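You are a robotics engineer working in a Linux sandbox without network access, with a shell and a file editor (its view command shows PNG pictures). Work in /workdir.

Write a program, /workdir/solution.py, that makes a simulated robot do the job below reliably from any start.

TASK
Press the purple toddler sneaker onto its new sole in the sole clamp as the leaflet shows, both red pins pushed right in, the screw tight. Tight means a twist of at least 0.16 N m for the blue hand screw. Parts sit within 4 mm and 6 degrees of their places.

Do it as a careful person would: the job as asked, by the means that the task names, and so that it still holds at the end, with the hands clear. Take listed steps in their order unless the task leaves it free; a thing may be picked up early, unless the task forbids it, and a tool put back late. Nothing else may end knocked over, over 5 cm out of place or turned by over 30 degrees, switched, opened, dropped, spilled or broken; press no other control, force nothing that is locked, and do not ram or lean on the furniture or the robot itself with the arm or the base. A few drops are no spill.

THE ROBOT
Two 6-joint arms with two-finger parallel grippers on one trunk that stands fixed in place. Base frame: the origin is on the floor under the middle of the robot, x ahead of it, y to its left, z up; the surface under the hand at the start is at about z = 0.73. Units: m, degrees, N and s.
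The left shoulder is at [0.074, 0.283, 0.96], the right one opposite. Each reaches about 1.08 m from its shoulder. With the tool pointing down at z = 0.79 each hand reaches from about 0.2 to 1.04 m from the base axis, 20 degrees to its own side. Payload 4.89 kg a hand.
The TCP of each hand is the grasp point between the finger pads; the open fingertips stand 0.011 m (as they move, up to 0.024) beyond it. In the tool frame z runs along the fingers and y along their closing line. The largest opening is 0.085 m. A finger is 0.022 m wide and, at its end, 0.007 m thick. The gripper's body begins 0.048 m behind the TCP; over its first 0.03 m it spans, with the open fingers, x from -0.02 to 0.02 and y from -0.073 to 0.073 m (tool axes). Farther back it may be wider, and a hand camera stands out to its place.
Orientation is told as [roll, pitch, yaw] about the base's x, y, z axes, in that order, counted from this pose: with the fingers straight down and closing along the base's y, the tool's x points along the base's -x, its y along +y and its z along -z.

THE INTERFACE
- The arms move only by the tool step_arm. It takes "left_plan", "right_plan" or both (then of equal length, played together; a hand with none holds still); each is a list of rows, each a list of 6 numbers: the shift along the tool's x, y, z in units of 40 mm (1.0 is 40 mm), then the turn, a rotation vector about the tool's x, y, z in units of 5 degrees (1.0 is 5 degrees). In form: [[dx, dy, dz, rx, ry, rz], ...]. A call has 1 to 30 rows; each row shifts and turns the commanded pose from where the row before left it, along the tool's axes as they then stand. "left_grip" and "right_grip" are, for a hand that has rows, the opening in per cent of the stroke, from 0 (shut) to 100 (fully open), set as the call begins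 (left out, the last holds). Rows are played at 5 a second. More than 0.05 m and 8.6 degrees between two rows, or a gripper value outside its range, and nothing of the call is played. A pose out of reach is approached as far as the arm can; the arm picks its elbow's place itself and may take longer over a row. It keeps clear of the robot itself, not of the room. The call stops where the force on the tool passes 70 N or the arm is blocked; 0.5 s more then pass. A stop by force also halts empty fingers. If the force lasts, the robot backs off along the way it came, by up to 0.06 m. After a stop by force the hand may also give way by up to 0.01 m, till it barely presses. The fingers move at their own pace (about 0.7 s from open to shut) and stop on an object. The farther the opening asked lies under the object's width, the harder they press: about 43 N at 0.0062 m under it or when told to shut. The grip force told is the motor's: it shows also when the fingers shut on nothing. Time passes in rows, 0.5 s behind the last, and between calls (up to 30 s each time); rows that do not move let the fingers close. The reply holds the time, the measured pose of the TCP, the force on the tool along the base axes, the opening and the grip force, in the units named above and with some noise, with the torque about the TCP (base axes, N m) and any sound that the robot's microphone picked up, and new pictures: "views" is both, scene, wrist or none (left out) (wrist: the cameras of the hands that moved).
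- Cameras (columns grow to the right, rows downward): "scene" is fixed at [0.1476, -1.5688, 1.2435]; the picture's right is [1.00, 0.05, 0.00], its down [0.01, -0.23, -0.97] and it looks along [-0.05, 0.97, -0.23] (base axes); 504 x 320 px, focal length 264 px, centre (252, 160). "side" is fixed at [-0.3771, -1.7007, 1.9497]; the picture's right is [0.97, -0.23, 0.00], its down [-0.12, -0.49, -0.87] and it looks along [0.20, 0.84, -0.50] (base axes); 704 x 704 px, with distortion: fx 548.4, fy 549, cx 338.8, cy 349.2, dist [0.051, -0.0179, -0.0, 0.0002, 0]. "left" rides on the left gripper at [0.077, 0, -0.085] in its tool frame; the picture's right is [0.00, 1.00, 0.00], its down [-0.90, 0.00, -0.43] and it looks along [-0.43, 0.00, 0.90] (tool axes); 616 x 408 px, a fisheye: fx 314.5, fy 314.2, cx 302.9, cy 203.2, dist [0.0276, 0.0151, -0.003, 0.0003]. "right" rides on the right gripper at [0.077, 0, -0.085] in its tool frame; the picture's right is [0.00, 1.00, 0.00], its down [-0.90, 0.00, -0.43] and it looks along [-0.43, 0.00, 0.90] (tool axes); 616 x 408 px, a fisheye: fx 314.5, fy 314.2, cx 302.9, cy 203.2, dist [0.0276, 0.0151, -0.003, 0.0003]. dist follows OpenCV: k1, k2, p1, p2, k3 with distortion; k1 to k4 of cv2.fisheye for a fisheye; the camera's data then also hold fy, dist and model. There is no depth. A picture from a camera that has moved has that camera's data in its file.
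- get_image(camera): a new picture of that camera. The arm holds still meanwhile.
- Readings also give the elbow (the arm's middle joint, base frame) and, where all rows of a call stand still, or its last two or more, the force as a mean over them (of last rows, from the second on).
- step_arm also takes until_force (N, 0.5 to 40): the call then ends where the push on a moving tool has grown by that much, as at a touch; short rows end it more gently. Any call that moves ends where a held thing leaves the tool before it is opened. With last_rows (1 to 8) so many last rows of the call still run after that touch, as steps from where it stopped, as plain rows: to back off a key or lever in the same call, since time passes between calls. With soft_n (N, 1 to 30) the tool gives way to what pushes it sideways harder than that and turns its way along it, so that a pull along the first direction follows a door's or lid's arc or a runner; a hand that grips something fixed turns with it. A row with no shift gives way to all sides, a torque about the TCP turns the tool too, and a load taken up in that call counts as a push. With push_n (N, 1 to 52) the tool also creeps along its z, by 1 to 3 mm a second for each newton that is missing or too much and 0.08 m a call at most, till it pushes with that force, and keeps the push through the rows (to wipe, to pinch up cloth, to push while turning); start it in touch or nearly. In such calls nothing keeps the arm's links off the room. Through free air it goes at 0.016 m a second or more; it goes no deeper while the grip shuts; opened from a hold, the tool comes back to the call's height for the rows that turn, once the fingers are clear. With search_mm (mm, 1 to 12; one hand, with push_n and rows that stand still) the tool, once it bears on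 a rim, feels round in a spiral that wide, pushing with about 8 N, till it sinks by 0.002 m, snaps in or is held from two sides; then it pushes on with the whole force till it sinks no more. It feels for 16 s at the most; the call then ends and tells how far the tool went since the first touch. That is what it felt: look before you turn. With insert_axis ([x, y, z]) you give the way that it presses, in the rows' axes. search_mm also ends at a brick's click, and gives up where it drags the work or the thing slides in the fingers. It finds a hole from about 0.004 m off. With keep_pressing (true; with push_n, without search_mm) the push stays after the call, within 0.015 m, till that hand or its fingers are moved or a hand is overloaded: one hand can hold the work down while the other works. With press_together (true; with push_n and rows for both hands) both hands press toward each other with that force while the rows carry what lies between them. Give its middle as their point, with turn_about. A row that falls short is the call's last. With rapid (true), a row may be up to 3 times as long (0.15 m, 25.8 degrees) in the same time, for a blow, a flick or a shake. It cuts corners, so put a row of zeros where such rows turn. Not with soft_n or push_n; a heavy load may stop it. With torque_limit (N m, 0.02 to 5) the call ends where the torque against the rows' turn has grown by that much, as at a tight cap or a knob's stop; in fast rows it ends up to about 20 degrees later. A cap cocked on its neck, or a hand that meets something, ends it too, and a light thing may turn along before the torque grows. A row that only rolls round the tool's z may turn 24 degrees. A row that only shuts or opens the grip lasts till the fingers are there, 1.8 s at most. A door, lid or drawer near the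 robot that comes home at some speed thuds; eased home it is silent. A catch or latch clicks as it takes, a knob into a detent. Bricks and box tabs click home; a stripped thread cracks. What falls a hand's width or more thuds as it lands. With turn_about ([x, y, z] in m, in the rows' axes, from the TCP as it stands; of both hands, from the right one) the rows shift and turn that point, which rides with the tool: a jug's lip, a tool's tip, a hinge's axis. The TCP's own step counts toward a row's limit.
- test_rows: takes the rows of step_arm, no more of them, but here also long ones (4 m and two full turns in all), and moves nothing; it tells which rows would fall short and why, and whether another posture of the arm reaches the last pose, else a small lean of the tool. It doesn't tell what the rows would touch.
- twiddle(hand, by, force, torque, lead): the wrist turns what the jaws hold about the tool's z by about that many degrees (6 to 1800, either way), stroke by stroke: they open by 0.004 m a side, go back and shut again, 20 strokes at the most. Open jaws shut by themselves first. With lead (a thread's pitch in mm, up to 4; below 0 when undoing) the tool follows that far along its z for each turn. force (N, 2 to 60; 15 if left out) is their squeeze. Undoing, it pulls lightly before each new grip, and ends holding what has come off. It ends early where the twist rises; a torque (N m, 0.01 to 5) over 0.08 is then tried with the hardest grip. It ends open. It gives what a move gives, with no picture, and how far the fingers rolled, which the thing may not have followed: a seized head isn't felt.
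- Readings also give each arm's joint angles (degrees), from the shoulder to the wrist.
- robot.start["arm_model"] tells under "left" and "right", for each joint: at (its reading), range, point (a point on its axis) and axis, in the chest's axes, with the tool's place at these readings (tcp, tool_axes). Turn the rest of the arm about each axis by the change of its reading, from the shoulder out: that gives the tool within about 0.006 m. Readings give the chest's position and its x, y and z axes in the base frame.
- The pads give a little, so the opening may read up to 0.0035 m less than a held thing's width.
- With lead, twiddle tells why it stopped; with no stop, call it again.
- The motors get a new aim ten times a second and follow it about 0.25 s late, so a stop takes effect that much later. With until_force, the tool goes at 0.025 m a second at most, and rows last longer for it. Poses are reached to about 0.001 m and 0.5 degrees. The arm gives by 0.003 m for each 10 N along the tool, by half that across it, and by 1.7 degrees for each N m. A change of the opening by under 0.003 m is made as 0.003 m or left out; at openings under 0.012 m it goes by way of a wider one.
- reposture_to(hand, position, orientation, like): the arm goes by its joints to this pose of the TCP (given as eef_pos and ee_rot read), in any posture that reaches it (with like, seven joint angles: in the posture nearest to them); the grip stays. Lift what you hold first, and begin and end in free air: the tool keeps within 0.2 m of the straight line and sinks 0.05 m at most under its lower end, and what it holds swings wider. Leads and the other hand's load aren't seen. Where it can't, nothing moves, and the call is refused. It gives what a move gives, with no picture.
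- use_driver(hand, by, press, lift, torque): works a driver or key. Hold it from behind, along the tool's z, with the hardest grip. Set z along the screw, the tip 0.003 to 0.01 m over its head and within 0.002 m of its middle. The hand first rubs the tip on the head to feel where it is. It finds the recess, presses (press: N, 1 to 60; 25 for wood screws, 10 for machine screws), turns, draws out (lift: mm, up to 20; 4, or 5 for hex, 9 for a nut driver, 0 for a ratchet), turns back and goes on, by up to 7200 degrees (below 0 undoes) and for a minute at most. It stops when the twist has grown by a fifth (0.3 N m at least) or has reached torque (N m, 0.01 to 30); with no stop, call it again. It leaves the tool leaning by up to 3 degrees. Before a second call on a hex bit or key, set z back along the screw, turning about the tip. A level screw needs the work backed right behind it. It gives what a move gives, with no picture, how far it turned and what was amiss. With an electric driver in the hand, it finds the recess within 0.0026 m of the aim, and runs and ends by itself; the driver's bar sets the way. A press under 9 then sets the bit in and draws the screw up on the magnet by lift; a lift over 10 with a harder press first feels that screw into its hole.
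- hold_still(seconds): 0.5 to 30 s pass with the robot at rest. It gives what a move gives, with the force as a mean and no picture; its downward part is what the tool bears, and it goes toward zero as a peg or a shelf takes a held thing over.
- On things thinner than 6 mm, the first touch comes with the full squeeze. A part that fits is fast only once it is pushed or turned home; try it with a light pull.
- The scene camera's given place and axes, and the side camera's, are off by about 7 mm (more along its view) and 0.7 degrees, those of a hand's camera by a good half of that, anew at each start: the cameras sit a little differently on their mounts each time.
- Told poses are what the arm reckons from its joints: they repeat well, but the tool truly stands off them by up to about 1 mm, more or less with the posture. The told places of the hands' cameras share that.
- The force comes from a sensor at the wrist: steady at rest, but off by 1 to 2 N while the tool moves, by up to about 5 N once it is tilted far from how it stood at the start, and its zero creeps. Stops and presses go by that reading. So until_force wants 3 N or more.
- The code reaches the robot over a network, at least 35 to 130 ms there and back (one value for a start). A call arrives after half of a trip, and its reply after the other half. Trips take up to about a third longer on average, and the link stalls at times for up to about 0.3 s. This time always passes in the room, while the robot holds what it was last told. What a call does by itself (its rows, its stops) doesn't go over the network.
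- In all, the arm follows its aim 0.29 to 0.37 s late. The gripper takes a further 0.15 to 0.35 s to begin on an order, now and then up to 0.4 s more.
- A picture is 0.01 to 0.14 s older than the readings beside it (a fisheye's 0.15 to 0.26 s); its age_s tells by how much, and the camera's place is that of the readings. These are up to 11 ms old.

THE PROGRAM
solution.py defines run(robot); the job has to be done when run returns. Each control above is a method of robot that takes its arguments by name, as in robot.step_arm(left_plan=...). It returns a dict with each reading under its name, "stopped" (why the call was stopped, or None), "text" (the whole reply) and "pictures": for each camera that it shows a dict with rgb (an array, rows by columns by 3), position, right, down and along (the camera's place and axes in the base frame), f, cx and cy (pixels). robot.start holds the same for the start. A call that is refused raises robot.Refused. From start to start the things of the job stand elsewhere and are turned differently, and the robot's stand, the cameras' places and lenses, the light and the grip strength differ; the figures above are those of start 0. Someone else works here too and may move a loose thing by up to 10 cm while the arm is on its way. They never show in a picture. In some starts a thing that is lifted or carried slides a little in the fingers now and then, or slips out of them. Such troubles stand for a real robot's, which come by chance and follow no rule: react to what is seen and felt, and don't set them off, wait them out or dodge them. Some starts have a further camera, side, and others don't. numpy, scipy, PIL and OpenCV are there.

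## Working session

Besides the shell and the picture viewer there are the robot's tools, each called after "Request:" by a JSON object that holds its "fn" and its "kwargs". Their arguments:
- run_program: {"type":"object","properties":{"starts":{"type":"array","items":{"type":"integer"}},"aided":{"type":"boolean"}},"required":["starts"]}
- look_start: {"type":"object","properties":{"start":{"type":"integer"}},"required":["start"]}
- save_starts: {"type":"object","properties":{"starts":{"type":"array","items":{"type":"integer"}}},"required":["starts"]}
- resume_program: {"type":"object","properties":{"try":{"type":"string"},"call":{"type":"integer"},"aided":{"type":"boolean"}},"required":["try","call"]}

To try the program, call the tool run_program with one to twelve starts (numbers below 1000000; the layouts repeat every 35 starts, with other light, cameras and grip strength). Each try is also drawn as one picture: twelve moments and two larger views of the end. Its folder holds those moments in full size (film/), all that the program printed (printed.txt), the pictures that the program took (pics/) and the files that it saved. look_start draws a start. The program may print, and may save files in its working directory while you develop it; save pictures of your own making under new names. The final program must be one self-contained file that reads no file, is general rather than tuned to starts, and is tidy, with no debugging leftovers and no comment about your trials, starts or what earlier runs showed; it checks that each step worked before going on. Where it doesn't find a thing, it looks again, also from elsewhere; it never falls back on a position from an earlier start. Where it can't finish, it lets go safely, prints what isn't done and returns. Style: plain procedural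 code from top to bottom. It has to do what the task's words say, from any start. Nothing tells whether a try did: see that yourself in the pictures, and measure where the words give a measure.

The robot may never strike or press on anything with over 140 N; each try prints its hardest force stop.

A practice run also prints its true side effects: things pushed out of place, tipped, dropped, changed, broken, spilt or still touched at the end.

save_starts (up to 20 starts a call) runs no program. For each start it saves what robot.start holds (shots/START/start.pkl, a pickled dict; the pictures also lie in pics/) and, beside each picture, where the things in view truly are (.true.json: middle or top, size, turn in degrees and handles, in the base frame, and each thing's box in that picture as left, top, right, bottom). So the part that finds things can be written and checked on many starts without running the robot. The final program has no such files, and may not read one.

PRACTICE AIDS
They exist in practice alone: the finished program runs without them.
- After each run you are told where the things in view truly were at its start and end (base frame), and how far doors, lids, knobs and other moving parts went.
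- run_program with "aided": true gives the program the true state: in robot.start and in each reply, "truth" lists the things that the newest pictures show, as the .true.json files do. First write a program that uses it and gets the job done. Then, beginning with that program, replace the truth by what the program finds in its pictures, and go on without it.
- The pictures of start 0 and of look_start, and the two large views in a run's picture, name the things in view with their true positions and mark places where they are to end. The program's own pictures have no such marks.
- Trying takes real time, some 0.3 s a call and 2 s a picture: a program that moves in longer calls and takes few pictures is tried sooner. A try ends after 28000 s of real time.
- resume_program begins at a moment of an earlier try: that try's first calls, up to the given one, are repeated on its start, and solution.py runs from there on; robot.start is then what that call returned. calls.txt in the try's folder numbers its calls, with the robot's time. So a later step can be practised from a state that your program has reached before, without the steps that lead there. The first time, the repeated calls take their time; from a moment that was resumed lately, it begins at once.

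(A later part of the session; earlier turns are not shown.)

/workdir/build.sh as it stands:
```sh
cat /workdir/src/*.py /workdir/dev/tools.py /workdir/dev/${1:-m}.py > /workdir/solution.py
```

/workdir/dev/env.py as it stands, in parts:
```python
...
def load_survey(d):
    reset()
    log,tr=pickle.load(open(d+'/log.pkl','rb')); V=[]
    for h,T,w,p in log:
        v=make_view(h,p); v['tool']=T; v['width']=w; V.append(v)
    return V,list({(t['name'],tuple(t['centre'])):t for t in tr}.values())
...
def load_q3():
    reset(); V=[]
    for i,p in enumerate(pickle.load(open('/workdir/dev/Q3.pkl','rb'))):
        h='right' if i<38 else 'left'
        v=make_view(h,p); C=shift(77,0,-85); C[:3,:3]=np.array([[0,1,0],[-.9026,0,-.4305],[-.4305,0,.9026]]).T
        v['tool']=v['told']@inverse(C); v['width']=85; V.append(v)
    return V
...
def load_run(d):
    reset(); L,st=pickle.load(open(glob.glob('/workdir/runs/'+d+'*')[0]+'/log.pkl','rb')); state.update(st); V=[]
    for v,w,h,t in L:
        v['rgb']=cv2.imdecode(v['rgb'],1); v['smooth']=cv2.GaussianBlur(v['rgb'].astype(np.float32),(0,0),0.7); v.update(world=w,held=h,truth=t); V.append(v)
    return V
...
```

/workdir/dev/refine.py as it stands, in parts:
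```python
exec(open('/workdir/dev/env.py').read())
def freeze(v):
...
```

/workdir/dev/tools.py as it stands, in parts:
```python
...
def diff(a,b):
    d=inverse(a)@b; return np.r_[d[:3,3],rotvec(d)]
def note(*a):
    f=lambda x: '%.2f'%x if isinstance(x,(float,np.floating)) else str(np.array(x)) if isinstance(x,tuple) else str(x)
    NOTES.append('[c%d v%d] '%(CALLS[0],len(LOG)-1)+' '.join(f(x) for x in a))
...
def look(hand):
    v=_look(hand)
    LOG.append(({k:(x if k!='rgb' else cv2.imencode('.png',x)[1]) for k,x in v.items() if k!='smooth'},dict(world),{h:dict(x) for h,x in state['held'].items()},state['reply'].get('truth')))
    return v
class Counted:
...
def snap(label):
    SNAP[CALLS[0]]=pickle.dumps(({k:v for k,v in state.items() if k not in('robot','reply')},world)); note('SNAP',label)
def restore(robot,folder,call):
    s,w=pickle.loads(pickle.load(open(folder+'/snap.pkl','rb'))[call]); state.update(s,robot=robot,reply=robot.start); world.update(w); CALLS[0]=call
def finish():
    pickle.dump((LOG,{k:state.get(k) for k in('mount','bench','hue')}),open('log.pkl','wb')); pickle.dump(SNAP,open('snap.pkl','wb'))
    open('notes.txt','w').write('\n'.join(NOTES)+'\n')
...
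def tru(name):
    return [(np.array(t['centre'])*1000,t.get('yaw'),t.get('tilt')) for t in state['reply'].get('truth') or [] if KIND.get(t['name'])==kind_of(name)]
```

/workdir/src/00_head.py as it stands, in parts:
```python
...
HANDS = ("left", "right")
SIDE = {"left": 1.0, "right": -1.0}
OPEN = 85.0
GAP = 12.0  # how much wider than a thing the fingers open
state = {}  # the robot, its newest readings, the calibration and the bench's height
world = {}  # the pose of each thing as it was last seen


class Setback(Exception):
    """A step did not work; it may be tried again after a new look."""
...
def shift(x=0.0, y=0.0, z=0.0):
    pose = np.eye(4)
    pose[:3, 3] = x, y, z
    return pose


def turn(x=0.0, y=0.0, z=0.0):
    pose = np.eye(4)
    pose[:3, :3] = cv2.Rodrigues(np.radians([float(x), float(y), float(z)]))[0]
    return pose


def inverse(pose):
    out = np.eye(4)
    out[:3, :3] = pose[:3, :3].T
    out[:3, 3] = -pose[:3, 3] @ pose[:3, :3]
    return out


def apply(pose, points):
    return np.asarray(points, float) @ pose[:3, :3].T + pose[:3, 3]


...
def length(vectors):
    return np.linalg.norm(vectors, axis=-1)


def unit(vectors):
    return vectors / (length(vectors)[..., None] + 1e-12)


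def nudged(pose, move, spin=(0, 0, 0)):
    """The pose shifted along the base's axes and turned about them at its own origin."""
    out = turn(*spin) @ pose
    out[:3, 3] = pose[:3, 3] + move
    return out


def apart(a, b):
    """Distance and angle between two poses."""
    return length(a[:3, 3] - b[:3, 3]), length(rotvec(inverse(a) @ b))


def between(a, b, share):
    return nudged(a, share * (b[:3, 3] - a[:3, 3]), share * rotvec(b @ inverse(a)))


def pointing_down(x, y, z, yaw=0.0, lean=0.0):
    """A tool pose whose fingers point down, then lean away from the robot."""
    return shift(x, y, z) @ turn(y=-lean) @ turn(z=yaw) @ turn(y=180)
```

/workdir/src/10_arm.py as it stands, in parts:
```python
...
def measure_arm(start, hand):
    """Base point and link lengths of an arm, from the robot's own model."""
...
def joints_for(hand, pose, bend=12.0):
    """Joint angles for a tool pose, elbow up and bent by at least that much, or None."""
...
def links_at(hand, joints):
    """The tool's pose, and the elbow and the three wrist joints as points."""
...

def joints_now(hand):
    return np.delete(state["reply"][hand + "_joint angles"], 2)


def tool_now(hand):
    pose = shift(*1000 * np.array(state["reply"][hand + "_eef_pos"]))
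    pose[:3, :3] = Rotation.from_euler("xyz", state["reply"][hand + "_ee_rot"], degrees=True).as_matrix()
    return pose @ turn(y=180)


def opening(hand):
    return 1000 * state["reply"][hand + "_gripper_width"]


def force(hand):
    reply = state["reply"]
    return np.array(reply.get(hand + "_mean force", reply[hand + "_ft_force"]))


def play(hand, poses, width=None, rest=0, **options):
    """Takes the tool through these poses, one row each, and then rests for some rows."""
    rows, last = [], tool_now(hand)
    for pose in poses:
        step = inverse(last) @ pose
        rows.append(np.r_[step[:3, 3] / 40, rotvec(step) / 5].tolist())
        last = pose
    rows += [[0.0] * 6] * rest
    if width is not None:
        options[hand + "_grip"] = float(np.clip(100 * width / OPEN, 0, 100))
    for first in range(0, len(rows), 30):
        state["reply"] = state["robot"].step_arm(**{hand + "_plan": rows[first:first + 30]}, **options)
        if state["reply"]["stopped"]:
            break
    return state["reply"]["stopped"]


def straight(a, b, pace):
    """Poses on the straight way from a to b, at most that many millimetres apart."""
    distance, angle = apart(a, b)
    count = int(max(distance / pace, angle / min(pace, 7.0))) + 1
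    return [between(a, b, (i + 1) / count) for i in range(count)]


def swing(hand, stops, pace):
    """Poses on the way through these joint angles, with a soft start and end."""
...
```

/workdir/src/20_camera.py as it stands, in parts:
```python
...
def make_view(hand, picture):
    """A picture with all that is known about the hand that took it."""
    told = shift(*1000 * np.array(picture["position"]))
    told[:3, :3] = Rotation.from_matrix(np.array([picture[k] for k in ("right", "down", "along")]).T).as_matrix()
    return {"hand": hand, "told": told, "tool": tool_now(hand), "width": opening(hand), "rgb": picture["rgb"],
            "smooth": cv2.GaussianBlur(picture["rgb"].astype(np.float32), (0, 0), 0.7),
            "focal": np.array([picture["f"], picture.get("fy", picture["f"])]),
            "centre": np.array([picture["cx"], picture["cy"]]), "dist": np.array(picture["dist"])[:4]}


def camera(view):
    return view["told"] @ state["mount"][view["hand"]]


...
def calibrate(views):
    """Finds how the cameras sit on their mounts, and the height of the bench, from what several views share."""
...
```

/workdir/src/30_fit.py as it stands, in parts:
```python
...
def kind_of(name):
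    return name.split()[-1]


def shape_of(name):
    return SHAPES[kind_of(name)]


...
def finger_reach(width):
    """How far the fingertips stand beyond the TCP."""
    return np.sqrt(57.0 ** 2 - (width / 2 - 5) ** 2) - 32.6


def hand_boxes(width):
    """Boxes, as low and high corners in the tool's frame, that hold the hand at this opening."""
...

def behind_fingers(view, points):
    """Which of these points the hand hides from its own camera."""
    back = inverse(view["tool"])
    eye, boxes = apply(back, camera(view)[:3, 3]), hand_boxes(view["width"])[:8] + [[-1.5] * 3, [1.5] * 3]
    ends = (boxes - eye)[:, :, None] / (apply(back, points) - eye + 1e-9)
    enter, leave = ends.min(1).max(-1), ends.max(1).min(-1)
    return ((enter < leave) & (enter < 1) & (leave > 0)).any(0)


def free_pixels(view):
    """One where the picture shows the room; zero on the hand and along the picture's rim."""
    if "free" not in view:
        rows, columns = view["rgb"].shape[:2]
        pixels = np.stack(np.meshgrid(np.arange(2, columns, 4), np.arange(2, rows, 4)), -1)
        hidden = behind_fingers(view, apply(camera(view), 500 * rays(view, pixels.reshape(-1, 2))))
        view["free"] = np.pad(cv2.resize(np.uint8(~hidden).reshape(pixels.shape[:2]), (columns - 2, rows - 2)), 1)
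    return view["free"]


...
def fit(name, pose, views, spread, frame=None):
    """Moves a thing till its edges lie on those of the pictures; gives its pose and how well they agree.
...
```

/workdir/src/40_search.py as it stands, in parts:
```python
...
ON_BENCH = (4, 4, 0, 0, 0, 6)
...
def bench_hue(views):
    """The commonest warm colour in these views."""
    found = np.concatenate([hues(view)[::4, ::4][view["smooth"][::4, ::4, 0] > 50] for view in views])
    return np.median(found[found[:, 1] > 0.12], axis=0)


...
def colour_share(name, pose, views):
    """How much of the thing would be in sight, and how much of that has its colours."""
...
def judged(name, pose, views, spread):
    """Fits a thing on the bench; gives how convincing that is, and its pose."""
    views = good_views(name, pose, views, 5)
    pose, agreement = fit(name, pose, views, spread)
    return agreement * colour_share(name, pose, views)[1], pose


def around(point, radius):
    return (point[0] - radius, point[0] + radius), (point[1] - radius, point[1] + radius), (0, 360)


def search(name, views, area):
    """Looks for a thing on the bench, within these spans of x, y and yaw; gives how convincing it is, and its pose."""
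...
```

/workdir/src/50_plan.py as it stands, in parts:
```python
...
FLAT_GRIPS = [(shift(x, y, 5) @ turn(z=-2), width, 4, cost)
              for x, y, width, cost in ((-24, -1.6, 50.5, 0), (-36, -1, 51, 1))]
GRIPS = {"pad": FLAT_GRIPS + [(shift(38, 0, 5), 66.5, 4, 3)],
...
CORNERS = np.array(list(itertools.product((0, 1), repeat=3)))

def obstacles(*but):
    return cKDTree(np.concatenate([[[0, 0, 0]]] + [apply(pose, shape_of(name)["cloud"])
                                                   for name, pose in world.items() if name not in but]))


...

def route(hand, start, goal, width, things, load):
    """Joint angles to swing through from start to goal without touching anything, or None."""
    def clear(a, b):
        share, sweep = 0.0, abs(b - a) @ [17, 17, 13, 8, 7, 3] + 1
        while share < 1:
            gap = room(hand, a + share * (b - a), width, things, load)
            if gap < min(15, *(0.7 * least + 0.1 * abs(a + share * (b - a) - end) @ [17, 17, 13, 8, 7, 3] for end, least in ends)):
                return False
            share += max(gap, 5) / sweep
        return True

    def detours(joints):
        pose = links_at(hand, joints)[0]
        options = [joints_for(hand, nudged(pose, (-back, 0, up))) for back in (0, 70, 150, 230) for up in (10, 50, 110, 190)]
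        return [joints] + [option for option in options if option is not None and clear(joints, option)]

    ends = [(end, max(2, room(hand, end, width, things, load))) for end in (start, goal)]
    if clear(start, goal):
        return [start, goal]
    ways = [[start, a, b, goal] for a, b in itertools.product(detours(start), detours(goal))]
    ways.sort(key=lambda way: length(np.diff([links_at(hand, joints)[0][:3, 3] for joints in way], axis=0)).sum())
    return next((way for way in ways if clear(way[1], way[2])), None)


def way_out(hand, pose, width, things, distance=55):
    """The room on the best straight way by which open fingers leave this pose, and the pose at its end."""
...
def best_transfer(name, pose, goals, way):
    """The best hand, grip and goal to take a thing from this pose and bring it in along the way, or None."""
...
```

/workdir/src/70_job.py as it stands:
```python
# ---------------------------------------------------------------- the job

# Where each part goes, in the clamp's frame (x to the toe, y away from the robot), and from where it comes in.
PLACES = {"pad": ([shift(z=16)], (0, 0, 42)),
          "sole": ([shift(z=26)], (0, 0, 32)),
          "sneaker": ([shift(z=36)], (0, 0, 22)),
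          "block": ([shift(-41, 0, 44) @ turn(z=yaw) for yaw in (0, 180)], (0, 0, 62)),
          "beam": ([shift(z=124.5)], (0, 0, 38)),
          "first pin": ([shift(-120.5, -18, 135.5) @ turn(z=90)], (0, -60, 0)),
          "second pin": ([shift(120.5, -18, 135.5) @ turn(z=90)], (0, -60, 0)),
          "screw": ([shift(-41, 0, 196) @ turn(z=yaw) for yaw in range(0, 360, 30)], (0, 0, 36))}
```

View /workdir/v/a.png

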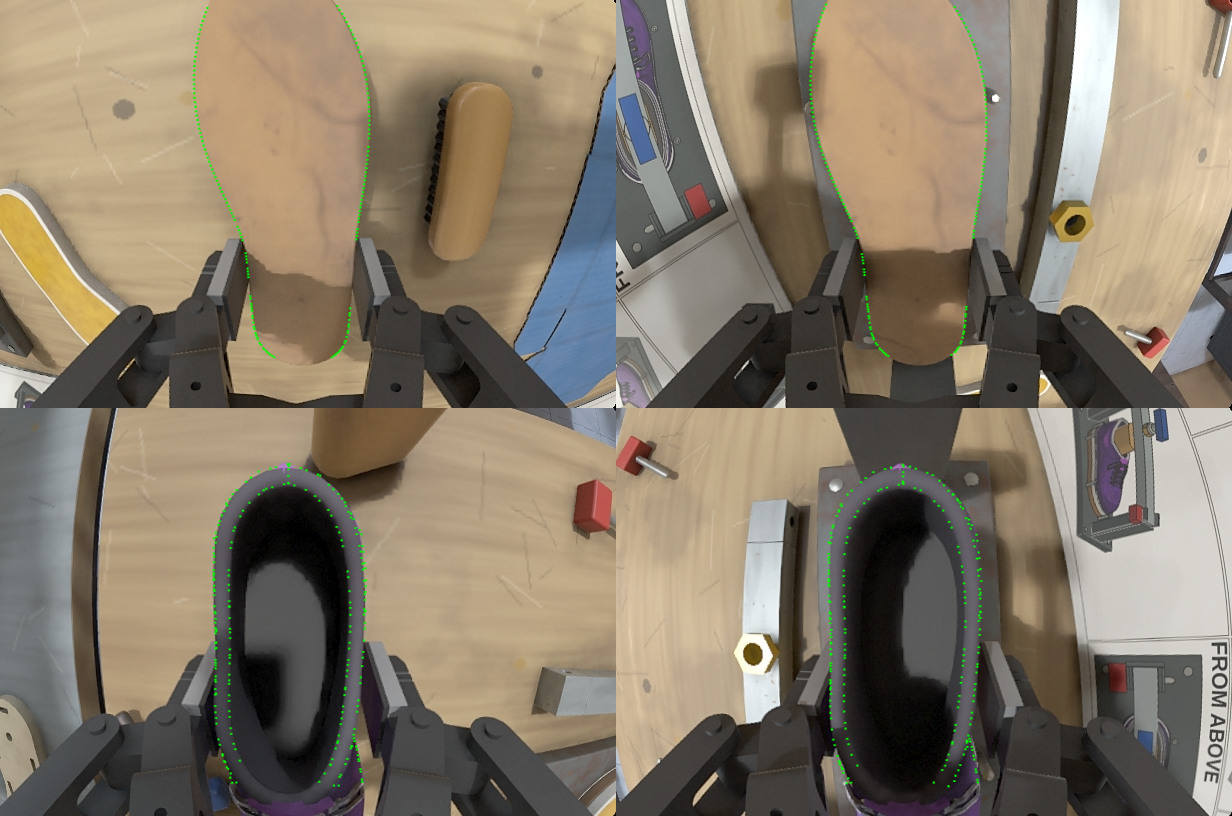

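```bash
cd /workdir && python - <<'E'
def sub(p,a,b):
    s=open(p).read(); assert a in s,(p,a); open(p,'w').write(s.replace(a,b))
sub('src/10_arm.py','rows, last = [], tool_now(hand)','rows, last = [], state["aim"][hand]')
sub('src/10_arm.py','''            break
    return state["reply"]["stopped"]''','''            break
    state["aim"][hand] = tool_now(hand) if state["reply"]["stopped"] else last
    if load.get("hand") == hand:
        world[load["name"]] = tool_now(hand) @ load["pose"]
    return state["reply"]["stopped"]''')
sub('src/10_arm.py','''def joints_now(hand):''','''def other_hand(hand):
    return HANDS[1 - HANDS.index(hand)]


def joints_now(hand):''')
sub('src/00_head.py','''world = {}  # the pose of each thing as it was last seen
''','''world = {}  # the pose of each thing as it was last seen
load = {}  # the thing that is held: its name, the hand, its pose in the tool's frame and how it is gripped
''')
sub('src/20_camera.py','''"tool": tool_now(hand), "width": opening(hand), "rgb"''','''"tools": {one: (tool_now(one), opening(one)) for one in HANDS}, "rgb"''')
sub('src/20_camera.py','all that is known about the hand that took it','where its camera and the hands stood')
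s=open('src/30_fit.py').read(); a=s.index('def behind_fingers'); b=s.index('def free_pixels')
s=s[:a]+'''def behind_hands(view, points):
    """Which of these points a hand hides from the camera."""
    hidden = np.zeros(len(points), bool)
    for hand, (tool, width) in view["tools"].items():
        eye = apply(inverse(tool), camera(view)[:3, 3])
        boxes = hand_boxes(width)[:8 if hand == view["hand"] else None] + [[-1.5] * 3, [1.5] * 3]
        ends = (boxes - eye)[:, :, None] / (apply(inverse(tool), points) - eye + 1e-9)
        enter, leave = ends.min(1).max(-1), ends.max(1).min(-1)
        hidden |= ((enter < leave) & (enter < 1) & (leave > 0)).any(0)
    return hidden


'''+s[b:]
open('src/30_fit.py','w').write(s.replace('behind_fingers','behind_hands'))
s=open('src/50_plan.py').read(); a=s.index('def obstacles'); b=s.index('def route')
s=s[:a]+'''def obstacles(*but, more=((0, 0, 0),)):
    return cKDTree(np.concatenate([more] + [apply(pose, shape_of(name)["cloud"])
                                            for name, pose in world.items() if name not in but]))


def arm_balls(hand, joints):
    """The tool's pose, and the middles and radii of balls that hold the arm from the elbow on."""
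    tool, arm = links_at(hand, joints)
    middles = [np.linspace(a, b, 6) for a, b in zip(arm, [*arm[1:], apply(tool, (0, 0, -140))])]
    return tool, np.concatenate(middles), np.linspace(75, 45, 24)


def arm_cloud(hand, margin=0.0):
    """Points all round an arm and its hand as they stand."""
    tool, middles, radii = arm_balls(hand, joints_now(hand))
    ways, boxes = np.array(list(itertools.product((-1, 0, 1), repeat=3))), hand_boxes(opening(hand))
    on_arm = middles[:, None] + (radii[:, None, None] + margin) * unit(ways)
    on_hand = apply(tool, boxes.mean(1)[:, None] + (np.diff(boxes, axis=1) / 2 + margin) * ways)
    return np.concatenate([on_arm, on_hand]).reshape(-1, 3)


def room(hand, joints, width, things, carried=None):
    """How far the arm, the hand and what it carries (points in the tool's frame) stay off the bench and the things."""
    if joints is None:
        return -1.0
    (tool, middles, radii), boxes = arm_balls(hand, joints), hand_boxes(width)
    near = apply(inverse(tool), things.data)
    near = near[(near[:, 2] < 50) & (abs(near[:, 1]) < 100) & (abs(near[:, 0] - 20) < 105)]
    gaps = length(np.maximum(0, np.maximum(boxes[:, :1] - near, near - boxes[:, 1:])))
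    heights = apply(tool, np.delete(boxes, (0, 3), 0)[:, CORNERS, (0, 1, 2)])[..., 2] - state["bench"]
    arm_gaps = np.minimum(things.query(middles, distance_upper_bound=100)[0], middles[:, 2] - state["bench"]) - radii
    least = min(gaps.min(initial=25), heights.min(), arm_gaps.min())
    if carried is not None:
        points = apply(tool, carried)
        least = min(least, things.query(points, distance_upper_bound=25)[0].min(), points[:, 2].min() - state["bench"])
    return least


'''+s[b:].replace('things, load)','things, carried)')
s=s.replace('((-24, -1.6, 50.5, 0), (-36, -1, 51, 1))','((-24, -1.6, 52, 0), (-36, -1, 52, 1))').replace('49, 14','56, 14')
open('src/50_plan.py','w').write(s)
E
cat > src/60_moves.py <<'E'
# ---------------------------------------------------------------- moving and looking

# Views of the bench: x, y to the hand's own side, height over the bench, yaw and lean.
SURVEY = [(700, 270, 250, 0, -12), (780, 60, 250, 0, 8), (800, 280, 240, 80, 0), (950, 280, 240, 0, 22),
          (820, 230, 240, -80, 0), (940, 280, 230, -150, 22), (700, 200, 200, -150, 0)]


def look(hand):
    play(hand, [], rest=1, views="wrist")
    return make_view(hand, state["reply"]["pictures"][hand])


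def slide(hand, pose, pace, **options):
    """A straight move that may touch something; gives why it stopped, if it did."""
    return play(hand, straight(state["aim"][hand], pose, pace), **options)


def fly(hand, poses, width=None):
    """A move through free air, which has to arrive."""
    for _ in range(3):
        if play(hand, poses, width):
            raise Setback(state["reply"]["stopped"])
        off = max(apart(tool_now(hand), poses[-1]))
        state["aim"][hand] = between(poses[-1], tool_now(hand), 0.25 if off < 2 else 1)
        if off < 2:
            return
        poses = straight(tool_now(hand), poses[-1], 8)
    raise Setback("the %s hand did not get where it was sent" % hand)


def move(hand, pose, pace=10.0):
    if joints_for(hand, pose, bend=0) is None:
        raise Setback("the %s hand cannot reach that far" % hand)
    fly(hand, straight(state["aim"][hand], pose, pace))


def travel(hand, pose, width=None):
    """Takes a hand, and what it holds, round the other arm and the things on the bench to a pose."""
    name, goal = load.get("hand") == hand and load["name"], joints_for(hand, pose, bend=6)
    carried = apply(load["pose"], shape_of(name)["cloud"][::2]) if name else None
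    way = goal is not None and route(hand, joints_now(hand), goal, max(opening(hand), width or 0),
                                     obstacles(name, more=arm_cloud(other_hand(hand))), carried)
    if not way:
        raise Setback("there is no free way for the %s hand" % hand)
    fly(hand, swing(hand, way, 22 if name else 32), width)


def park(hand):
    pose = pointing_down(520, SIDE[hand] * 480, state["bench"] + 290)
    if max(apart(tool_now(hand), pose)) > 10:
        travel(hand, pose)


def survey(hand):
    park(other_hand(hand))
    views = []
    for x, y, height, yaw, lean in SURVEY:
        travel(hand, pointing_down(x, SIDE[hand] * y, state["bench"] + height, -SIDE[hand] * yaw, lean), OPEN)
        views.append(look(hand))
    return views


def whole_bench():
    y = world["clamp"][1, 3] if "clamp" in world else 0
    return (560, 1220), (y - 450, y + 620), (0, 360)


def learn_the_bench():
    """Calibrates the cameras and finds the clamp, the parts and what else stands in the way."""
    views = survey("right") + survey("left")
    calibrate(views)
    state["hue"] = {hand: bench_hue([view for view in views if view["hand"] == hand]) for hand in HANDS}
    for name in ("clamp", "leaflet", "stand", "brush", *PLACES):
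        score, pose = search(name, views, whole_bench()[:2] + ((-150, -30) if name == "leaflet" else (0, 360),))
        note("found", name, score)
        if score > (0.22 if name in PLACES else 0.13):
            world[name] = pose
    if "clamp" not in world:
        raise Setback("the clamp was not found")


def views_of(point):
    """Pictures of a place from three sides."""
    hand, views = HANDS[int(point[1] < 0)], []
    park(other_hand(hand))
    for yaw in sorted((-100, 0, 100), reverse=bool(SIDE[hand] * joints_now(hand)[5] > 0)):
        poses = [pointing_down(*point[:2], state["bench"], yaw, lean) @ shift(0, 0, -distance)
                 for lean in (0, 15, 30, 45) for distance in (220, 180, 280)]
        for pose in [pose for pose in poses if room(hand, joints_for(hand, pose), OPEN, obstacles()) > 20][:1]:
            travel(hand, pose, OPEN)
            views.append(look(hand))
    return views


def find(name):
    """Looks for a thing round the place where it was last seen, then all over the bench."""
    last, score = world.pop(name, None), 0.0
    if last is not None:
        score, pose = search(name, views_of(last[:3, 3]), around(last[:3, 3], 180))
    if score < 0.25:
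        score, pose = search(name, survey("right") + survey("left"), whole_bench())
    note("find", name, score)
    if score < 0.22:
        raise Setback("the %s was not found" % name)
    world[name] = pose


def watch(hand, point):
    """Points the free hand's camera at a place from its own side."""
    things = obstacles(more=arm_cloud(other_hand(hand), 30))
    poses = [shift(*point) @ turn(z=-SIDE[hand] * aside) @ pointing_down(0, 0, 0, 0, lean) @ shift(z=-distance)
             for distance in (170, 220, 280, 350) for aside in (55, 70, 40) for lean in (50, 40, 25)]
    pose = next((pose for pose in poses if room(hand, joints_for(hand, pose), OPEN, things) > 20), None)
    if pose is None:
        raise Setback("the %s hand has no place to watch from" % hand)
    travel(hand, pose, OPEN)


def both_views(anchor):
    """A picture from each hand, with the camera's place corrected by a thing whose place is known."""
    views = [look(hand) for hand in HANDS]
    for view in views:
        seen, agreement = fit(anchor, world[anchor], [view], (1.2, 1.2, 1.2, 0.15, 0.15, 0.2))
        note("    anchor", view["hand"], agreement, diff(world[anchor], seen))
        if agreement > 0.3:
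            view["told"] = world[anchor] @ inverse(seen) @ view["told"]
    return views


# ---------------------------------------------------------------- taking and putting

def squashed(tool, share):
    """What squeezing to this share of its width does to a soft thing between the fingers."""
    return tool @ np.diag([1, share, 1, 1]) @ inverse(tool)


def check_grip():
    if opening(load["hand"]) < load["asked"] + 0.8:
        raise Setback("the %s is not in the fingers" % load["name"])


def follow_load(views, sinks=(0, 4, 8, 13), shares=None, spread=(3, 1.5, 3, 1.5, 4, 2)):
    """Sees how the load lies in the fingers; it may have sunk in them since the last look."""
    check_grip()
    name, tool = load["name"], tool_now(load["hand"])
    pads, fits = tool @ shift(z=finger_reach(load["width"]) - 6), []
    for sink, share in itertools.product(sinks, shares or [load["share"]]):
        pose, agreement = fit(name, squashed(tool, share) @ nudged(world[name], (0, 0, -sink)), views, spread, pads)
        fits.append((agreement * colour_share(name, pose, views)[1], share, pose))
    score, load["share"], pose = max(fits, key=lambda one: one[0])
    pose = squashed(tool, 1 / load["share"]) @ pose
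    note("  load", score, load["share"], diff(world[name], pose), opening(load["hand"]))
    if score < 0.2:
        raise Setback("the %s cannot be made out in the fingers" % name)
    world[name], load["pose"] = pose, inverse(tool) @ pose


def tool_for(pose):
    """The tool pose that puts the load at this pose."""
    return pose @ inverse(load["pose"])


def pick(name, plan):
    """Takes a thing and lifts it a little."""
    hand, width = plan["hand"], plan["width"]
    park(other_hand(hand))
    hover = way_out(hand, world[name] @ plan["take"], width + GAP, obstacles())[1]
    travel(hand, hover, width + GAP)
    score, pose = judged(name, world[name], [look(hand)], ON_BENCH)
    note("pick", name, hand, score, diff(world[name], pose))
    if score < 0.22:
        raise Setback("the %s is no longer where it was" % name)
    move(hand, pose @ inverse(world[name]) @ hover)
    world[name] = pose
    if slide(hand, pose @ plan["take"], 4, until_force=6):
        raise Setback("the fingers met something")
    asked = width - (8 if name == "pad" else 12)
    play(hand, [], asked, rest=6)
    note("  shut", opening(hand), state["reply"][hand + "_finger_force"], force(hand), diff(state["aim"][hand], tool_now(hand)))
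    load.update(name=name, hand=hand, pose=inverse(plan["grip"]), width=width, asked=asked, share=1.0, origin=pose)
    share = opening(hand) / width
    follow_load([look(hand)], [0], [share - 0.03, share, share + 0.03] if name in SOFT else None, (1.5, 1.5, 1, 1, 1, 2))
    lifts = [nudged(tool_now(hand), (-back, 0, 30)) for back in (0, 5, 10)]
    move(hand, next(pose for pose in lifts if joints_for(hand, pose, 0) is not None), 6)


def let_go():
    """Opens the fingers and draws them away from the thing."""
    hand, width = load["hand"], load["width"] + GAP
    load.clear()
    play(hand, [], width, rest=5)
    move(hand, way_out(hand, tool_now(hand), width, obstacles())[1], 8)


def lower(end):
    """Lowers the load till it bears on something."""
    hand = load["hand"]
    if not slide(hand, nudged(end, (0, 0, 4)), 2.5, until_force=5):
        slide(hand, nudged(end, (0, 0, -4)), 0.8, until_force=3)


def push_in(end, inward):
    """Feeds a pin into its hole, and on till its head meets the post."""
    hand = load["hand"]
    if not slide(hand, nudged(end, -43 * inward), 1.5, until_force=6) and not slide(hand, end, 2.5, until_force=38):
        note("  friction", force(hand), tool_now(hand)[:3, 3] - end[:3, 3])
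        slide(hand, nudged(end, 14 * inward), 0.8, until_force=12)


def insert(goal, way):
    """Brings the load to its goal along the way, under the eye of the other hand, and lets go only once it is there."""
    name, hand = load["name"], load["hand"]
    anchor, middle = "beam" if name == "screw" else "clamp", shape_of(name)["cloud"].mean(0)
    travel(hand, tool_for(nudged(goal, way + 12 * unit(way))))
    watch(other_hand(hand), apply(goal, middle) + way / 2)
    for aside in (0, 0, 1.2, -1.2, 2.2, -2.2):
        follow_load(both_views(anchor))
        move(hand, tool_for(nudged(goal, way)))
        follow_load(both_views(anchor))
        end = tool_for(nudged(goal, aside * world["clamp"][:3, 0]))
        move(hand, nudged(end, way))
        if kind_of(name) == "pin":
            push_in(end, -unit(way))
        else:
            lower(end)
        note("  down", bool(state["reply"]["stopped"]), tool_now(hand)[:3, 3] - end[:3, 3], force(hand))
        follow_load(both_views(anchor))
        off = apply(world[name], middle) - apply(goal, middle)
        note("  seated", diff(goal, world[name]))
        if off @ unit(way) < {"pin": 25, "screw": 12}.get(kind_of(name), 3) and length(np.cross(off, unit(way))) < 2.5:
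            let_go()
            views = both_views(anchor)
            score, world[name] = max((judged(name, guess, views, (2, 2, 2, 2, 2, 2)) for guess in (goal, world[name])),
                                     key=lambda one: one[0])
            note("  after", score, diff(goal, world[name]), tru(name))
            return
        slide(hand, nudged(end, way), 4)
    raise Setback("the %s does not go in" % name)


E
sed -i 's/^SKEWS = /SOFT = ("pad", "sole", "sneaker")\nSKEWS = /' src/50_plan.py
sed -i 's/, -18, 135.5)/, -18.4, 135.5)/' src/70_job.py
python - <<'E'
def sub(p,a,b):
    s=open(p).read(); assert a in s,(p,a); open(p,'w').write(s.replace(a,b))
sub('/workdir/dev/tools.py',"{h:dict(x) for h,x in state['held'].items()}","dict(load)")
sub('/workdir/dev/tools.py',"world.update(w); CALLS[0]=call","world.update(w); CALLS[0]=call; state['aim']={h:tool_now(h) for h in HANDS}")
sub('/workdir/dev/env.py',"v['tool']=T; v['width']=w;","v['tools']={h:(T,w)};")
sub('/workdir/dev/env.py',"v['tool']=v['told']@inverse(C); v['width']=85;","v['tools']={h:(v['told']@inverse(C),85)};")
sub('/workdir/dev/env.py',"v.update(world=w,held=h,truth=t);","v.update(world=w,held=h,truth=t); v['tools']=v.get('tools') or {v['hand']:(v['tool'],v['width'])};")
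E
cat > dev/m.py <<'E'
def run(robot):
    robot=Counted(robot)
    state.update({"robot": robot, "reply": robot.start, "bench": 730.0, "failed grips": [],
                  "arm": {hand: measure_arm(robot.start, hand) for hand in HANDS}, "mount": {hand: np.eye(4) for hand in HANDS}})
    state['aim']={h:tool_now(h) for h in HANDS}
    try:
        learn_the_bench()
        for name in list(PLACES):
            snap(name)
            goals,way=PLACES[name]
            for k in range(3):
                plan=best_transfer(name,world[name],[world['clamp']@g for g in goals],world['clamp'][:3,:3]@way)
                try: pick(name,plan); break
                except Setback as e: note(e); find(name)
            insert(plan['goal'],plan['way'])
        snap('end')
    except Exception as e:
        import traceback; note(traceback.format_exc())
    finish()
E
sh build.sh
```

```text
(no output)
```

Request:
{"fn": "run_program", "kwargs": {"starts": [3], "aided": true}}

```text
start 3: the program ran to its end; ended at 535 s after 239 calls; force stops 0; side effects: none; picture: runs/015_start3/film.png
truly, at the start (base frame, m): shaped foam pad middle [0.744, 0.345, 0.735], turned -176.0 degrees; small white sole middle [0.885, 0.213, 0.735], turned 170.0 degrees; purple toddler sneaker middle [0.767, -0.262, 0.758], turned 86.0 degrees; wooden pressing block middle [0.656, -0.277, 0.765], turned -164.0 degrees; cross beam middle [0.701, -0.034, 0.745], turned -137.0 degrees; red lock pin middle [0.662, 0.188, 0.739], turned -140.0 degrees; red lock pin middle [0.662, -0.205, 0.739], turned 45.0 degrees; blue hand screw middle [0.854, -0.412, 0.742], turned -169.0 degrees; small polishing brush middle [0.74, 0.465, 0.741], turned 0.0 degrees; left cream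 footbed middle [0.875, -0.51, 0.734], turned 0.0 degrees; blue kit box right front ear middle [0.702, 0.581, 0.731], turned to -0.0 degrees (shut 90.0, open 0.0)
truly, at the end (base frame, m): shaped foam pad middle [0.86, -0.02, 0.751], turned -91.0 degrees; small white sole middle [0.86, -0.02, 0.761], turned -90.0 degrees; purple toddler sneaker middle [0.861, -0.02, 0.794], turned -92.0 degrees; wooden pressing block middle [0.861, 0.02, 0.809], turned 90.0 degrees; cross beam middle [0.86, -0.021, 0.869], turned -90.0 degrees; red lock pin middle [0.856, 0.099, 0.865], turned -90.0 degrees; red lock pin middle [0.856, -0.14, 0.865], turned -90.0 degrees; blue hand screw middle [0.861, 0.02, 0.897], turned 88.0 degrees; press leaflet middle [1.093, -0.098, 0.863], turned -95.0 degrees; small polishing brush middle [0.74, 0.465, 0.741], turned 0.0 degrees
truly, parts that move: blue kit box right front ear turns from 90 (shut) to 0 (open) degrees: -0 at the start, -0 to -0 on the way, -0 at the end; blue kit box inner wall turns from 90 (shut) to 0 (open) degrees: 0 at the start, 0 to 0 on the way, 0 at the end; blue kit box wall top turns from 90 (shut) to 0 (open) degrees: -0 at the start, -0 to -0 on the way, -0 at the end; blue kit box front wall turns from 90 (shut) to 0 (open) degrees: -0 at the start, -0 to -0 on the way, -0 at the end; blue kit box right side turns from 90 (shut) to 0 (open) degrees: 0 at the start, 0 to 0 on the way, 0 at the end; blue kit box right back ear turns from 90 (shut) to 0 (open) degrees: 0 at the start, 0 to 0 on the way, 0 at the end; blue kit box right lid wing turns from 90 (shut) to 0 (open) degrees: 0 at the start, 0 to 0 on the way, 0 at the end
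```

```bash
cd /workdir; cat runs/015*/notes.txt
```

```text
[c30 v13] found clamp 0.44
[c30 v13] found leaflet 0.37
[c30 v13] found stand 0.36
[c30 v13] found brush 0.31
[c30 v13] found pad 0.48
[c30 v13] found sole 0.45
[c30 v13] found sneaker 0.45
[c30 v13] found block 0.37
[c30 v13] found beam 0.46
[c30 v13] found first pin 0.47
[c30 v13] found second pin 0.45
[c30 v13] found screw 0.39
[c30 v13] SNAP pad
[c32 v14] pick pad left 0.37 [-0.39  0.35  0.    0.    0.   -0.02]
[c35 v14]   shut 46.00 4.60 [-0.22  0.74  1.67] [-0.   -0.14 -1.11  0.1  -0.1  -0.02]
[c36 v15]   load 0.38 0.88 [ 0.69 -0.19 -0.65  0.13  0.28  0.72] 46.00
[c41 v17]     anchor left 0.42 [ 0.06 -0.39  0.14 -0.    0.   -0.02]
[c41 v17]     anchor right 0.50 [-1.02  0.2   0.76  0.06 -0.04 -0.08]
[c41 v17]   load 0.53 0.88 [-0.11  0.86 -0.3  -0.08 -0.21  0.03] 45.60
[c44 v19]     anchor left 0.54 [-0.06 -0.54 -0.02 -0.01  0.01 -0.02]
[c44 v19]     anchor right 0.51 [-1.08  0.15  0.67  0.05 -0.04 -0.07]
[c44 v19]   load 0.57 0.88 [0.06 0.1  0.08 0.09 0.07 0.  ] 45.60
[c47 v19]   down True [-0.53 -0.16  0.19] [0.5 0.9 0.2]
[c49 v21]     anchor left 0.44 [ 0.03 -0.58  0.17 -0.    0.02 -0.01]
[c49 v21]     anchor right 0.50 [-1.07  0.29  0.49  0.04 -0.05 -0.11]
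[c49 v21]   load 0.56 0.88 [-0.34  0.09 -0.05  0.66 -0.06 -0.03] 46.00
[c49 v21]   seated [-0.19 -0.62  0.12  0.49 -0.01 -0.44]
[c53 v23]     anchor left 0.46 [ 0.01 -0.64  0.03  0.    0.02 -0.07]
[c53 v23]     anchor right 0.49 [-1.06  0.22  0.63  0.05 -0.06 -0.08]
[c53 v23]   after 0.57 [ 0.37 -0.5   0.56  0.45 -0.04 -1.06] [(array([860., -20., 751.]), -91.0, 0)]
[c53 v23] SNAP sole
[c56 v24] pick sole left 0.50 [-0.03  0.13  0.    0.    0.   -0.14]
[c59 v24]   shut 50.00 22.90 [0.26 0.25 0.62] [ 0.25  0.   -1.61 -0.1   0.1  -0.27]
[c60 v25]   load 0.45 0.99 [ 0.13 -0.12 -2.65 -0.02  1.02  0.15] 50.00
[c65 v27]     anchor left 0.47 [ 0.01 -0.43  0.34 -0.    0.   -0.01]
[c65 v27]     anchor right 0.48 [-1.07  0.11  0.64  0.04 -0.04 -0.05]
[c65 v27]   load 0.35 0.99 [ 0.26  0.75 -0.58 -2.47  1.24  0.11] 50.00
[c68 v29]     anchor left 0.50 [ 0.08 -0.63 -0.02 -0.    0.01 -0.01]
[c68 v29]     anchor right 0.48 [-1.13  0.02  0.69  0.03 -0.04 -0.05]
[c68 v29]   load 0.35 0.99 [ 0.05 -0.03 -0.05 -1.01  0.11  0.07] 50.00
[c71 v29]   down True [-0.33  0.1  -0.66] [0.3 0.9 0.2]
[c73 v31]     anchor left 0.44 [ 0.02 -0.57 -0.07 -0.01  0.   -0.05]
[c73 v31]     anchor right 0.47 [-1.08  0.23  0.59  0.03 -0.04 -0.08]
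[c73 v31]   load 0.39 0.99 [-0.13 -0.08  0.8  -1.33 -0.05  0.03] 50.00
[c73 v31]   seated [-0.24 -0.69  0.11 -1.51 -0.02 -0.  ]
[c77 v33]     anchor left 0.49 [-0.04 -0.49  0.26  0.    0.02 -0.07]
[c77 v33]     anchor right 0.48 [-1.06  0.14  0.47  0.02 -0.05 -0.09]
[c77 v33]   after 0.48 [ 0.79 -0.36  0.74 -0.64 -0.08 -0.07] [(array([860., -20., 761.]), -90.0, 0)]
[c77 v33] SNAP sneaker
[c81 v34] pick sneaker right 0.28 [-1.83  0.44  0.    0.    0.    0.21]
[c84 v34]   shut 50.80 17.10 [0.23 0.61 2.07] [-0.32  0.   -1.3   0.08  0.2  -0.13]
[c85 v35]   load 0.25 0.91 [ 1.66 -1.77 -0.09 -0.32  0.46 -0.08] 50.80
[c91 v37]     anchor left 0.46 [ 0.13 -0.69  0.69  0.02  0.02 -0.02]
[c91 v37]     anchor right 0.00 [0. 0. 0. 0. 0. 0.]
[c91 v37]   load 0.31 0.91 [ 0.44 -0.06 -0.14  0.21  1.1   0.18] 50.80
[c94 v39]     anchor left 0.44 [ 0.14 -0.62  0.62  0.02  0.02  0.02]
[c94 v39]     anchor right 0.46 [-0.03  0.25 -0.04  0.   -0.    0.02]
[c94 v39]   load 0.31 0.91 [-0.15 -0.31  0.38 -0.32 -0.24  0.  ] 50.80
[c97 v39]   down True [-0.23 -0.41  1.56] [-0.7  0.6  0.8]
[c99 v41]     anchor left 0.44 [ 0.03 -0.56  0.64  0.02  0.02  0.04]
[c99 v41]     anchor right 0.50 [-0.08  0.36 -0.23  0.01  0.   -0.03]
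[c99 v41]   load 0.30 0.91 [-0.03 -0.41  0.11 -0.15  0.5   0.03] 50.80
[c99 v41]   seated [ 0.29 -0.66  1.58 -0.33  0.71 -0.08]
[c103 v43]     anchor left 0.45 [ 0.09 -0.61  0.58  0.02  0.02  0.  ]
[c103 v43]     anchor right 0.56 [ 0.08  0.19 -0.22  0.02 -0.   -0.01]
[c103 v43]   after 0.37 [-0.23 -0.57  2.32 -0.42  0.46 -0.13] [(array([860., -21., 794.]), -91.0, 0)]
[c103 v43] SNAP block
[c107 v44] pick block right 0.35 [ 0.89 -0.18  0.    0.    0.   -0.2 ]
[c110 v44]   shut 27.20 25.60 [0.73 1.07 0.47] [-0.4  -1.02 -0.43  0.03  0.    0.2 ]
[c111 v45]   load 0.35 1.00 [ 0.71 -0.24  0.32 -0.33  0.11  0.12] 27.20
[c117 v47]     anchor left 0.46 [ 0.65 -0.64  0.48  0.    0.01 -0.07]
[c117 v47]     anchor right 0.44 [-0.42  0.11 -0.13  0.    0.03 -0.03]
[c117 v47]   load 0.37 1.00 [-0.02  0.34  0.18  0.19 -0.13 -0.31] 27.20
[c120 v49]     anchor left 0.46 [ 0.59 -0.66  0.51 -0.    0.01 -0.07]
[c120 v49]     anchor right 0.44 [-0.47  0.19 -0.3   0.01  0.02 -0.03]
[c120 v49]   load 0.38 1.00 [-0.23  0.26  0.1   0.13  0.07 -0.14] 27.20
[c123 v49]   down True [0.24 0.58 0.67] [-1.3 -0.4  1. ]
[c125 v51]     anchor left 0.47 [ 0.6  -0.78  0.74  0.    0.01 -0.08]
[c125 v51]     anchor right 0.44 [ 0.21  0.27  0.07  0.02  0.04 -0.02]
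[c125 v51]   load 0.31 1.00 [-0.08 -0.8  -0.37 -0.43  0.24  0.38] 26.80
[c125 v51]   seated [ 0.31 -1.19  0.39 -0.54  0.39  0.37]
[c129 v53]     anchor left 0.46 [ 0.58 -0.71  0.7  -0.    0.02 -0.07]
[c129 v53]     anchor right 0.44 [-0.32  0.13 -0.42 -0.    0.04 -0.03]
[c129 v53]   after 0.51 [-1.36 -1.34  0.69 -0.64  1.21 -0.  ] [(array([861.,  20., 809.]), 90.0, 0)]
[c129 v53] SNAP beam
[c132 v54] pick beam right 0.59 [-0.18 -0.05  0.    0.    0.   -0.02]
[c135 v54]   shut 24.00 25.80 [-0.65  0.19  0.81] [-0.09  0.38 -0.61  0.06  0.1   0.22]
[c136 v55]   load 0.54 1.00 [-0.32  0.47  0.51  0.22 -0.06  0.  ] 24.00
[c141 v57]     anchor left 0.44 [ 0.53 -0.6   0.41 -0.    0.02 -0.05]
[c141 v57]     anchor right 0.51 [-0.04  0.47  0.14  0.01  0.    0.  ]
[c141 v57]   load 0.48 1.00 [ 0.11 -0.43 -0.44  0.14  0.03  0.  ] 24.00
[c144 v59]     anchor left 0.45 [ 0.55 -0.62  0.43  0.    0.02 -0.04]
[c144 v59]     anchor right 0.55 [-0.23  0.3   0.26  0.03  0.01 -0.03]
[c144 v59]   load 0.50 1.00 [-0.18 -0.02 -0.05 -0.08  0.02  0.01] 24.00
[c146 v59]   down True [ 0.   -0.13  7.8 ] [-0.2  0.3 -1.2]
[c148 v61]     anchor left 0.44 [ 0.54 -0.61  0.3   0.01  0.01 -0.04]
[c148 v61]     anchor right 0.57 [-0.02  0.41  0.31  0.02  0.01 -0.04]
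[c148 v61]   load 0.53 1.00 [ 0.55 -0.12  0.12 -0.13 -3.18 -0.07] 24.00
[c148 v61]   seated [ 0.67  0.03  8.12 -0.04 -3.4   0.11]
[c151 v63]     anchor left 0.45 [ 0.58 -0.63  0.47 -0.    0.02 -0.04]
[c151 v63]     anchor right 0.55 [-0.17  0.41  0.28 -0.01  0.01 -0.03]
[c151 v63]   load 0.52 1.00 [-0.06 -0.12  0.16  0.09  0.04  0.02] 24.00
[c154 v65]     anchor left 0.44 [ 0.6  -0.64  0.49 -0.    0.02 -0.04]
[c154 v65]     anchor right 0.55 [-0.21  0.4   0.14  0.02  0.01 -0.02]
[c154 v65]   load 0.51 1.00 [-0.01  0.22 -0.43  0.05 -0.05 -0.08] 24.00
[c157 v65]   down True [ 0.07  0.1  -0.02] [-0.8  0.4 -2. ]
[c159 v67]     anchor left 0.44 [ 0.55 -0.62  0.26  0.01  0.01 -0.04]
[c159 v67]     anchor right 0.53 [-0.15  0.28  0.29  0.01  0.01 -0.03]
[c159 v67]   load 0.55 1.00 [ 0.19 -0.19  0.43 -0.17  0.03 -0.02] 24.00
[c159 v67]   seated [ 0.1  -0.26  0.62 -0.27  0.02  0.07]
[c163 v69]     anchor left 0.44 [ 0.54 -0.63  0.37  0.01  0.01 -0.05]
[c163 v69]     anchor right 0.48 [-0.47  0.27  0.01  0.02  0.03 -0.06]
[c163 v69]   after 0.57 [ 0.25 -0.07 -0.03 -0.15  0.15  0.13] [(array([860., -21., 869.]), -90.0, 0)]
[c163 v69] SNAP first pin
[c166 v70] pick first pin left 0.54 [0.27 0.45 0.   0.   0.   0.14]
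[c169 v70]   shut 28.00 25.60 [0.02 0.6  0.46] [-0.18 -0.16 -0.42 -0.4   0.1  -0.02]
[c170 v71]   load 0.53 1.00 [-0.05  0.59 -0.49 -0.09 -0.22  0.1 ] 28.00
[c175 v73]     anchor left 0.47 [ 0.07 -0.1  -0.28  0.    0.02 -0.04]
[c175 v73]     anchor right 0.37 [-0.38  0.21  0.85 -0.01 -0.    0.03]
[c175 v73]   load 0.54 1.00 [ 0.24 -0.09 -0.09 -0.05  0.24 -0.02] 28.00
[c178 v75]     anchor left 0.50 [ 0.03 -0.24 -0.42  0.    0.02 -0.01]
[c178 v75]     anchor right 0.38 [-0.37  0.18  0.81 -0.01 -0.    0.04]
[c178 v75]   load 0.55 1.00 [ 0.39  0.19 -0.01 -0.06  0.07  0.05] 28.00
[c181 v75]   friction [-5.7  1.7 -1.7] [-1.55 -0.09 -0.25]
[c182 v75]   down True [ 0.45 -0.29 -0.65] [-1.4  1.  -1.9]
[c184 v77]     anchor left 0.50 [ 0.04 -0.43 -0.16 -0.01  0.03 -0.03]
[c184 v77]     anchor right 0.39 [-0.39  0.27  0.77 -0.   -0.    0.02]
[c184 v77]   load 0.58 1.00 [-0.53  0.05  0.23 -0.06 -0.64  0.19] 28.00
[c184 v77]   seated [-0.16 -0.25 -0.1   0.04 -0.35  0.05]
[c188 v79]     anchor left 0.46 [-0.05 -0.36  0.04  0.    0.03 -0.05]
[c188 v79]     anchor right 0.40 [-0.37  0.31  0.84 -0.   -0.    0.02]
[c188 v79]   after 0.54 [ 0.04 -0.82 -0.33  0.53 -0.1   0.38] [(array([856.,  99., 865.]), -90.0, 0), (array([ 662., -205.,  739.]), 45.0, 0)]
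[c188 v79] SNAP second pin
[c191 v80] pick second pin right 0.39 [ 0.42 -0.18  0.    0.    0.   -2.47]
[c194 v80]   shut 28.00 25.80 [0.09 0.57 0.35] [-0.24  0.36 -1.32 -0.   -0.1  -0.19]
[c195 v81]   load 0.29 1.00 [-1.02 -0.28 -1.01  0.03  0.24 -0.3 ] 28.00
[c200 v83]     anchor left 0.35 [ 0.32 -0.46  0.44 -0.    0.03 -0.08]
[c200 v83]     anchor right 0.48 [-0.81 -0.4  -0.09  0.01 -0.02 -0.04]
[c200 v83]   load 0.45 1.00 [ 1.8  -0.43 -0.99 -0.23 -0.63 -0.15] 28.00
[c203 v85]     anchor left 0.35 [ 0.29 -0.5   0.41  0.    0.03 -0.08]
[c203 v85]     anchor right 0.48 [-0.59 -0.39 -0.01  0.01 -0.   -0.03]
[c203 v85]   load 0.50 1.00 [-0.17  0.03  0.53 -0.02  0.26  0.14] 28.00
[c206 v85]   friction [-4.6 -0.3 -1.3] [-1.05 -0.44 -0.41]
[c207 v85]   down True [ 0.25 -0.24 -0.61] [-0.9  0.3 -0.7]
[c209 v87]     anchor left 0.38 [ 0.31 -0.51  0.39 -0.    0.03 -0.07]
[c209 v87]     anchor right 0.49 [-0.34 -0.39 -0.27  0.01 -0.01 -0.  ]
[c209 v87]   load 0.61 1.00 [ 0.13 -0.   -0.01 -0.02 -0.69 -0.01] 28.00
[c209 v87]   seated [ 0.33 -0.2  -0.26 -0.24 -0.52  0.01]
[c213 v89]     anchor left 0.38 [ 0.27 -0.48  0.42 -0.01  0.03 -0.07]
[c213 v89]     anchor right 0.45 [-0.3  -0.65 -0.05 -0.   -0.04  0.05]
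[c213 v89]   after 0.53 [-0.11  0.32 -0.73  0.15 -0.39 -0.03] [(array([856.,  99., 865.]), -90.0, 0), (array([ 856., -140.,  865.]), -90.0, 0)]
[c213 v89] SNAP screw
[c217 v90] pick screw right 0.43 [ 0.02 -0.7   0.16  0.02  0.   -0.  ]
[c220 v90]   shut 15.20 25.30 [0.3  0.43 0.63] [0.7  0.42 0.31 0.1  0.01 0.1 ]
[c221 v91]   load 0.41 1.00 [ 0.17  0.79  0.03 -0.31 -0.01 -0.03] 15.20
[c227 v93]     anchor left 0.56 [ 0.22  0.4   0.33  0.    0.01 -0.05]
[c227 v93]     anchor right 0.61 [ 0.16  0.79  1.21  0.    0.04 -0.04]
[c227 v93]   load 0.45 1.00 [ 1.44 -0.41 -1.   -0.6   0.01  1.39] 15.20
[c230 v95]     anchor left 0.56 [ 0.25  0.31  0.35  0.    0.02 -0.08]
[c230 v95]     anchor right 0.59 [ 0.11  1.2   1.29 -0.    0.05 -0.04]
[c230 v95]   load 0.50 1.00 [ 0.44 -0.58 -0.05  0.16  0.06  0.5 ] 15.20
[c233 v95]   down True [-0.66  0.32  0.1 ] [ 0.2 -2.1 -0.3]
[c235 v97]     anchor left 0.58 [ 0.06 -0.04  0.29  0.    0.02 -0.15]
[c235 v97]     anchor right 0.62 [ 0.57  0.58  1.28 -0.    0.04 -0.04]
[c235 v97]   load 0.47 1.00 [-0.36  0.07 -0.28  0.27  0.28 -0.28] 15.20
[c235 v97]   seated [ 0.16 -0.28  0.78  0.32  0.43 -0.19]
[c239 v99]     anchor left 0.53 [ 0.21  0.08  0.42  0.    0.02 -0.15]
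[c239 v99]     anchor right 0.56 [ 0.21  0.18  1.2   0.01  0.03 -0.02]
[c239 v99]   after 0.47 [-0.13 -0.04  0.13 -0.02  0.75 -0.79] [(array([861.,  20., 897.]), 88.0, 0)]
[c239 v99] SNAP end
```

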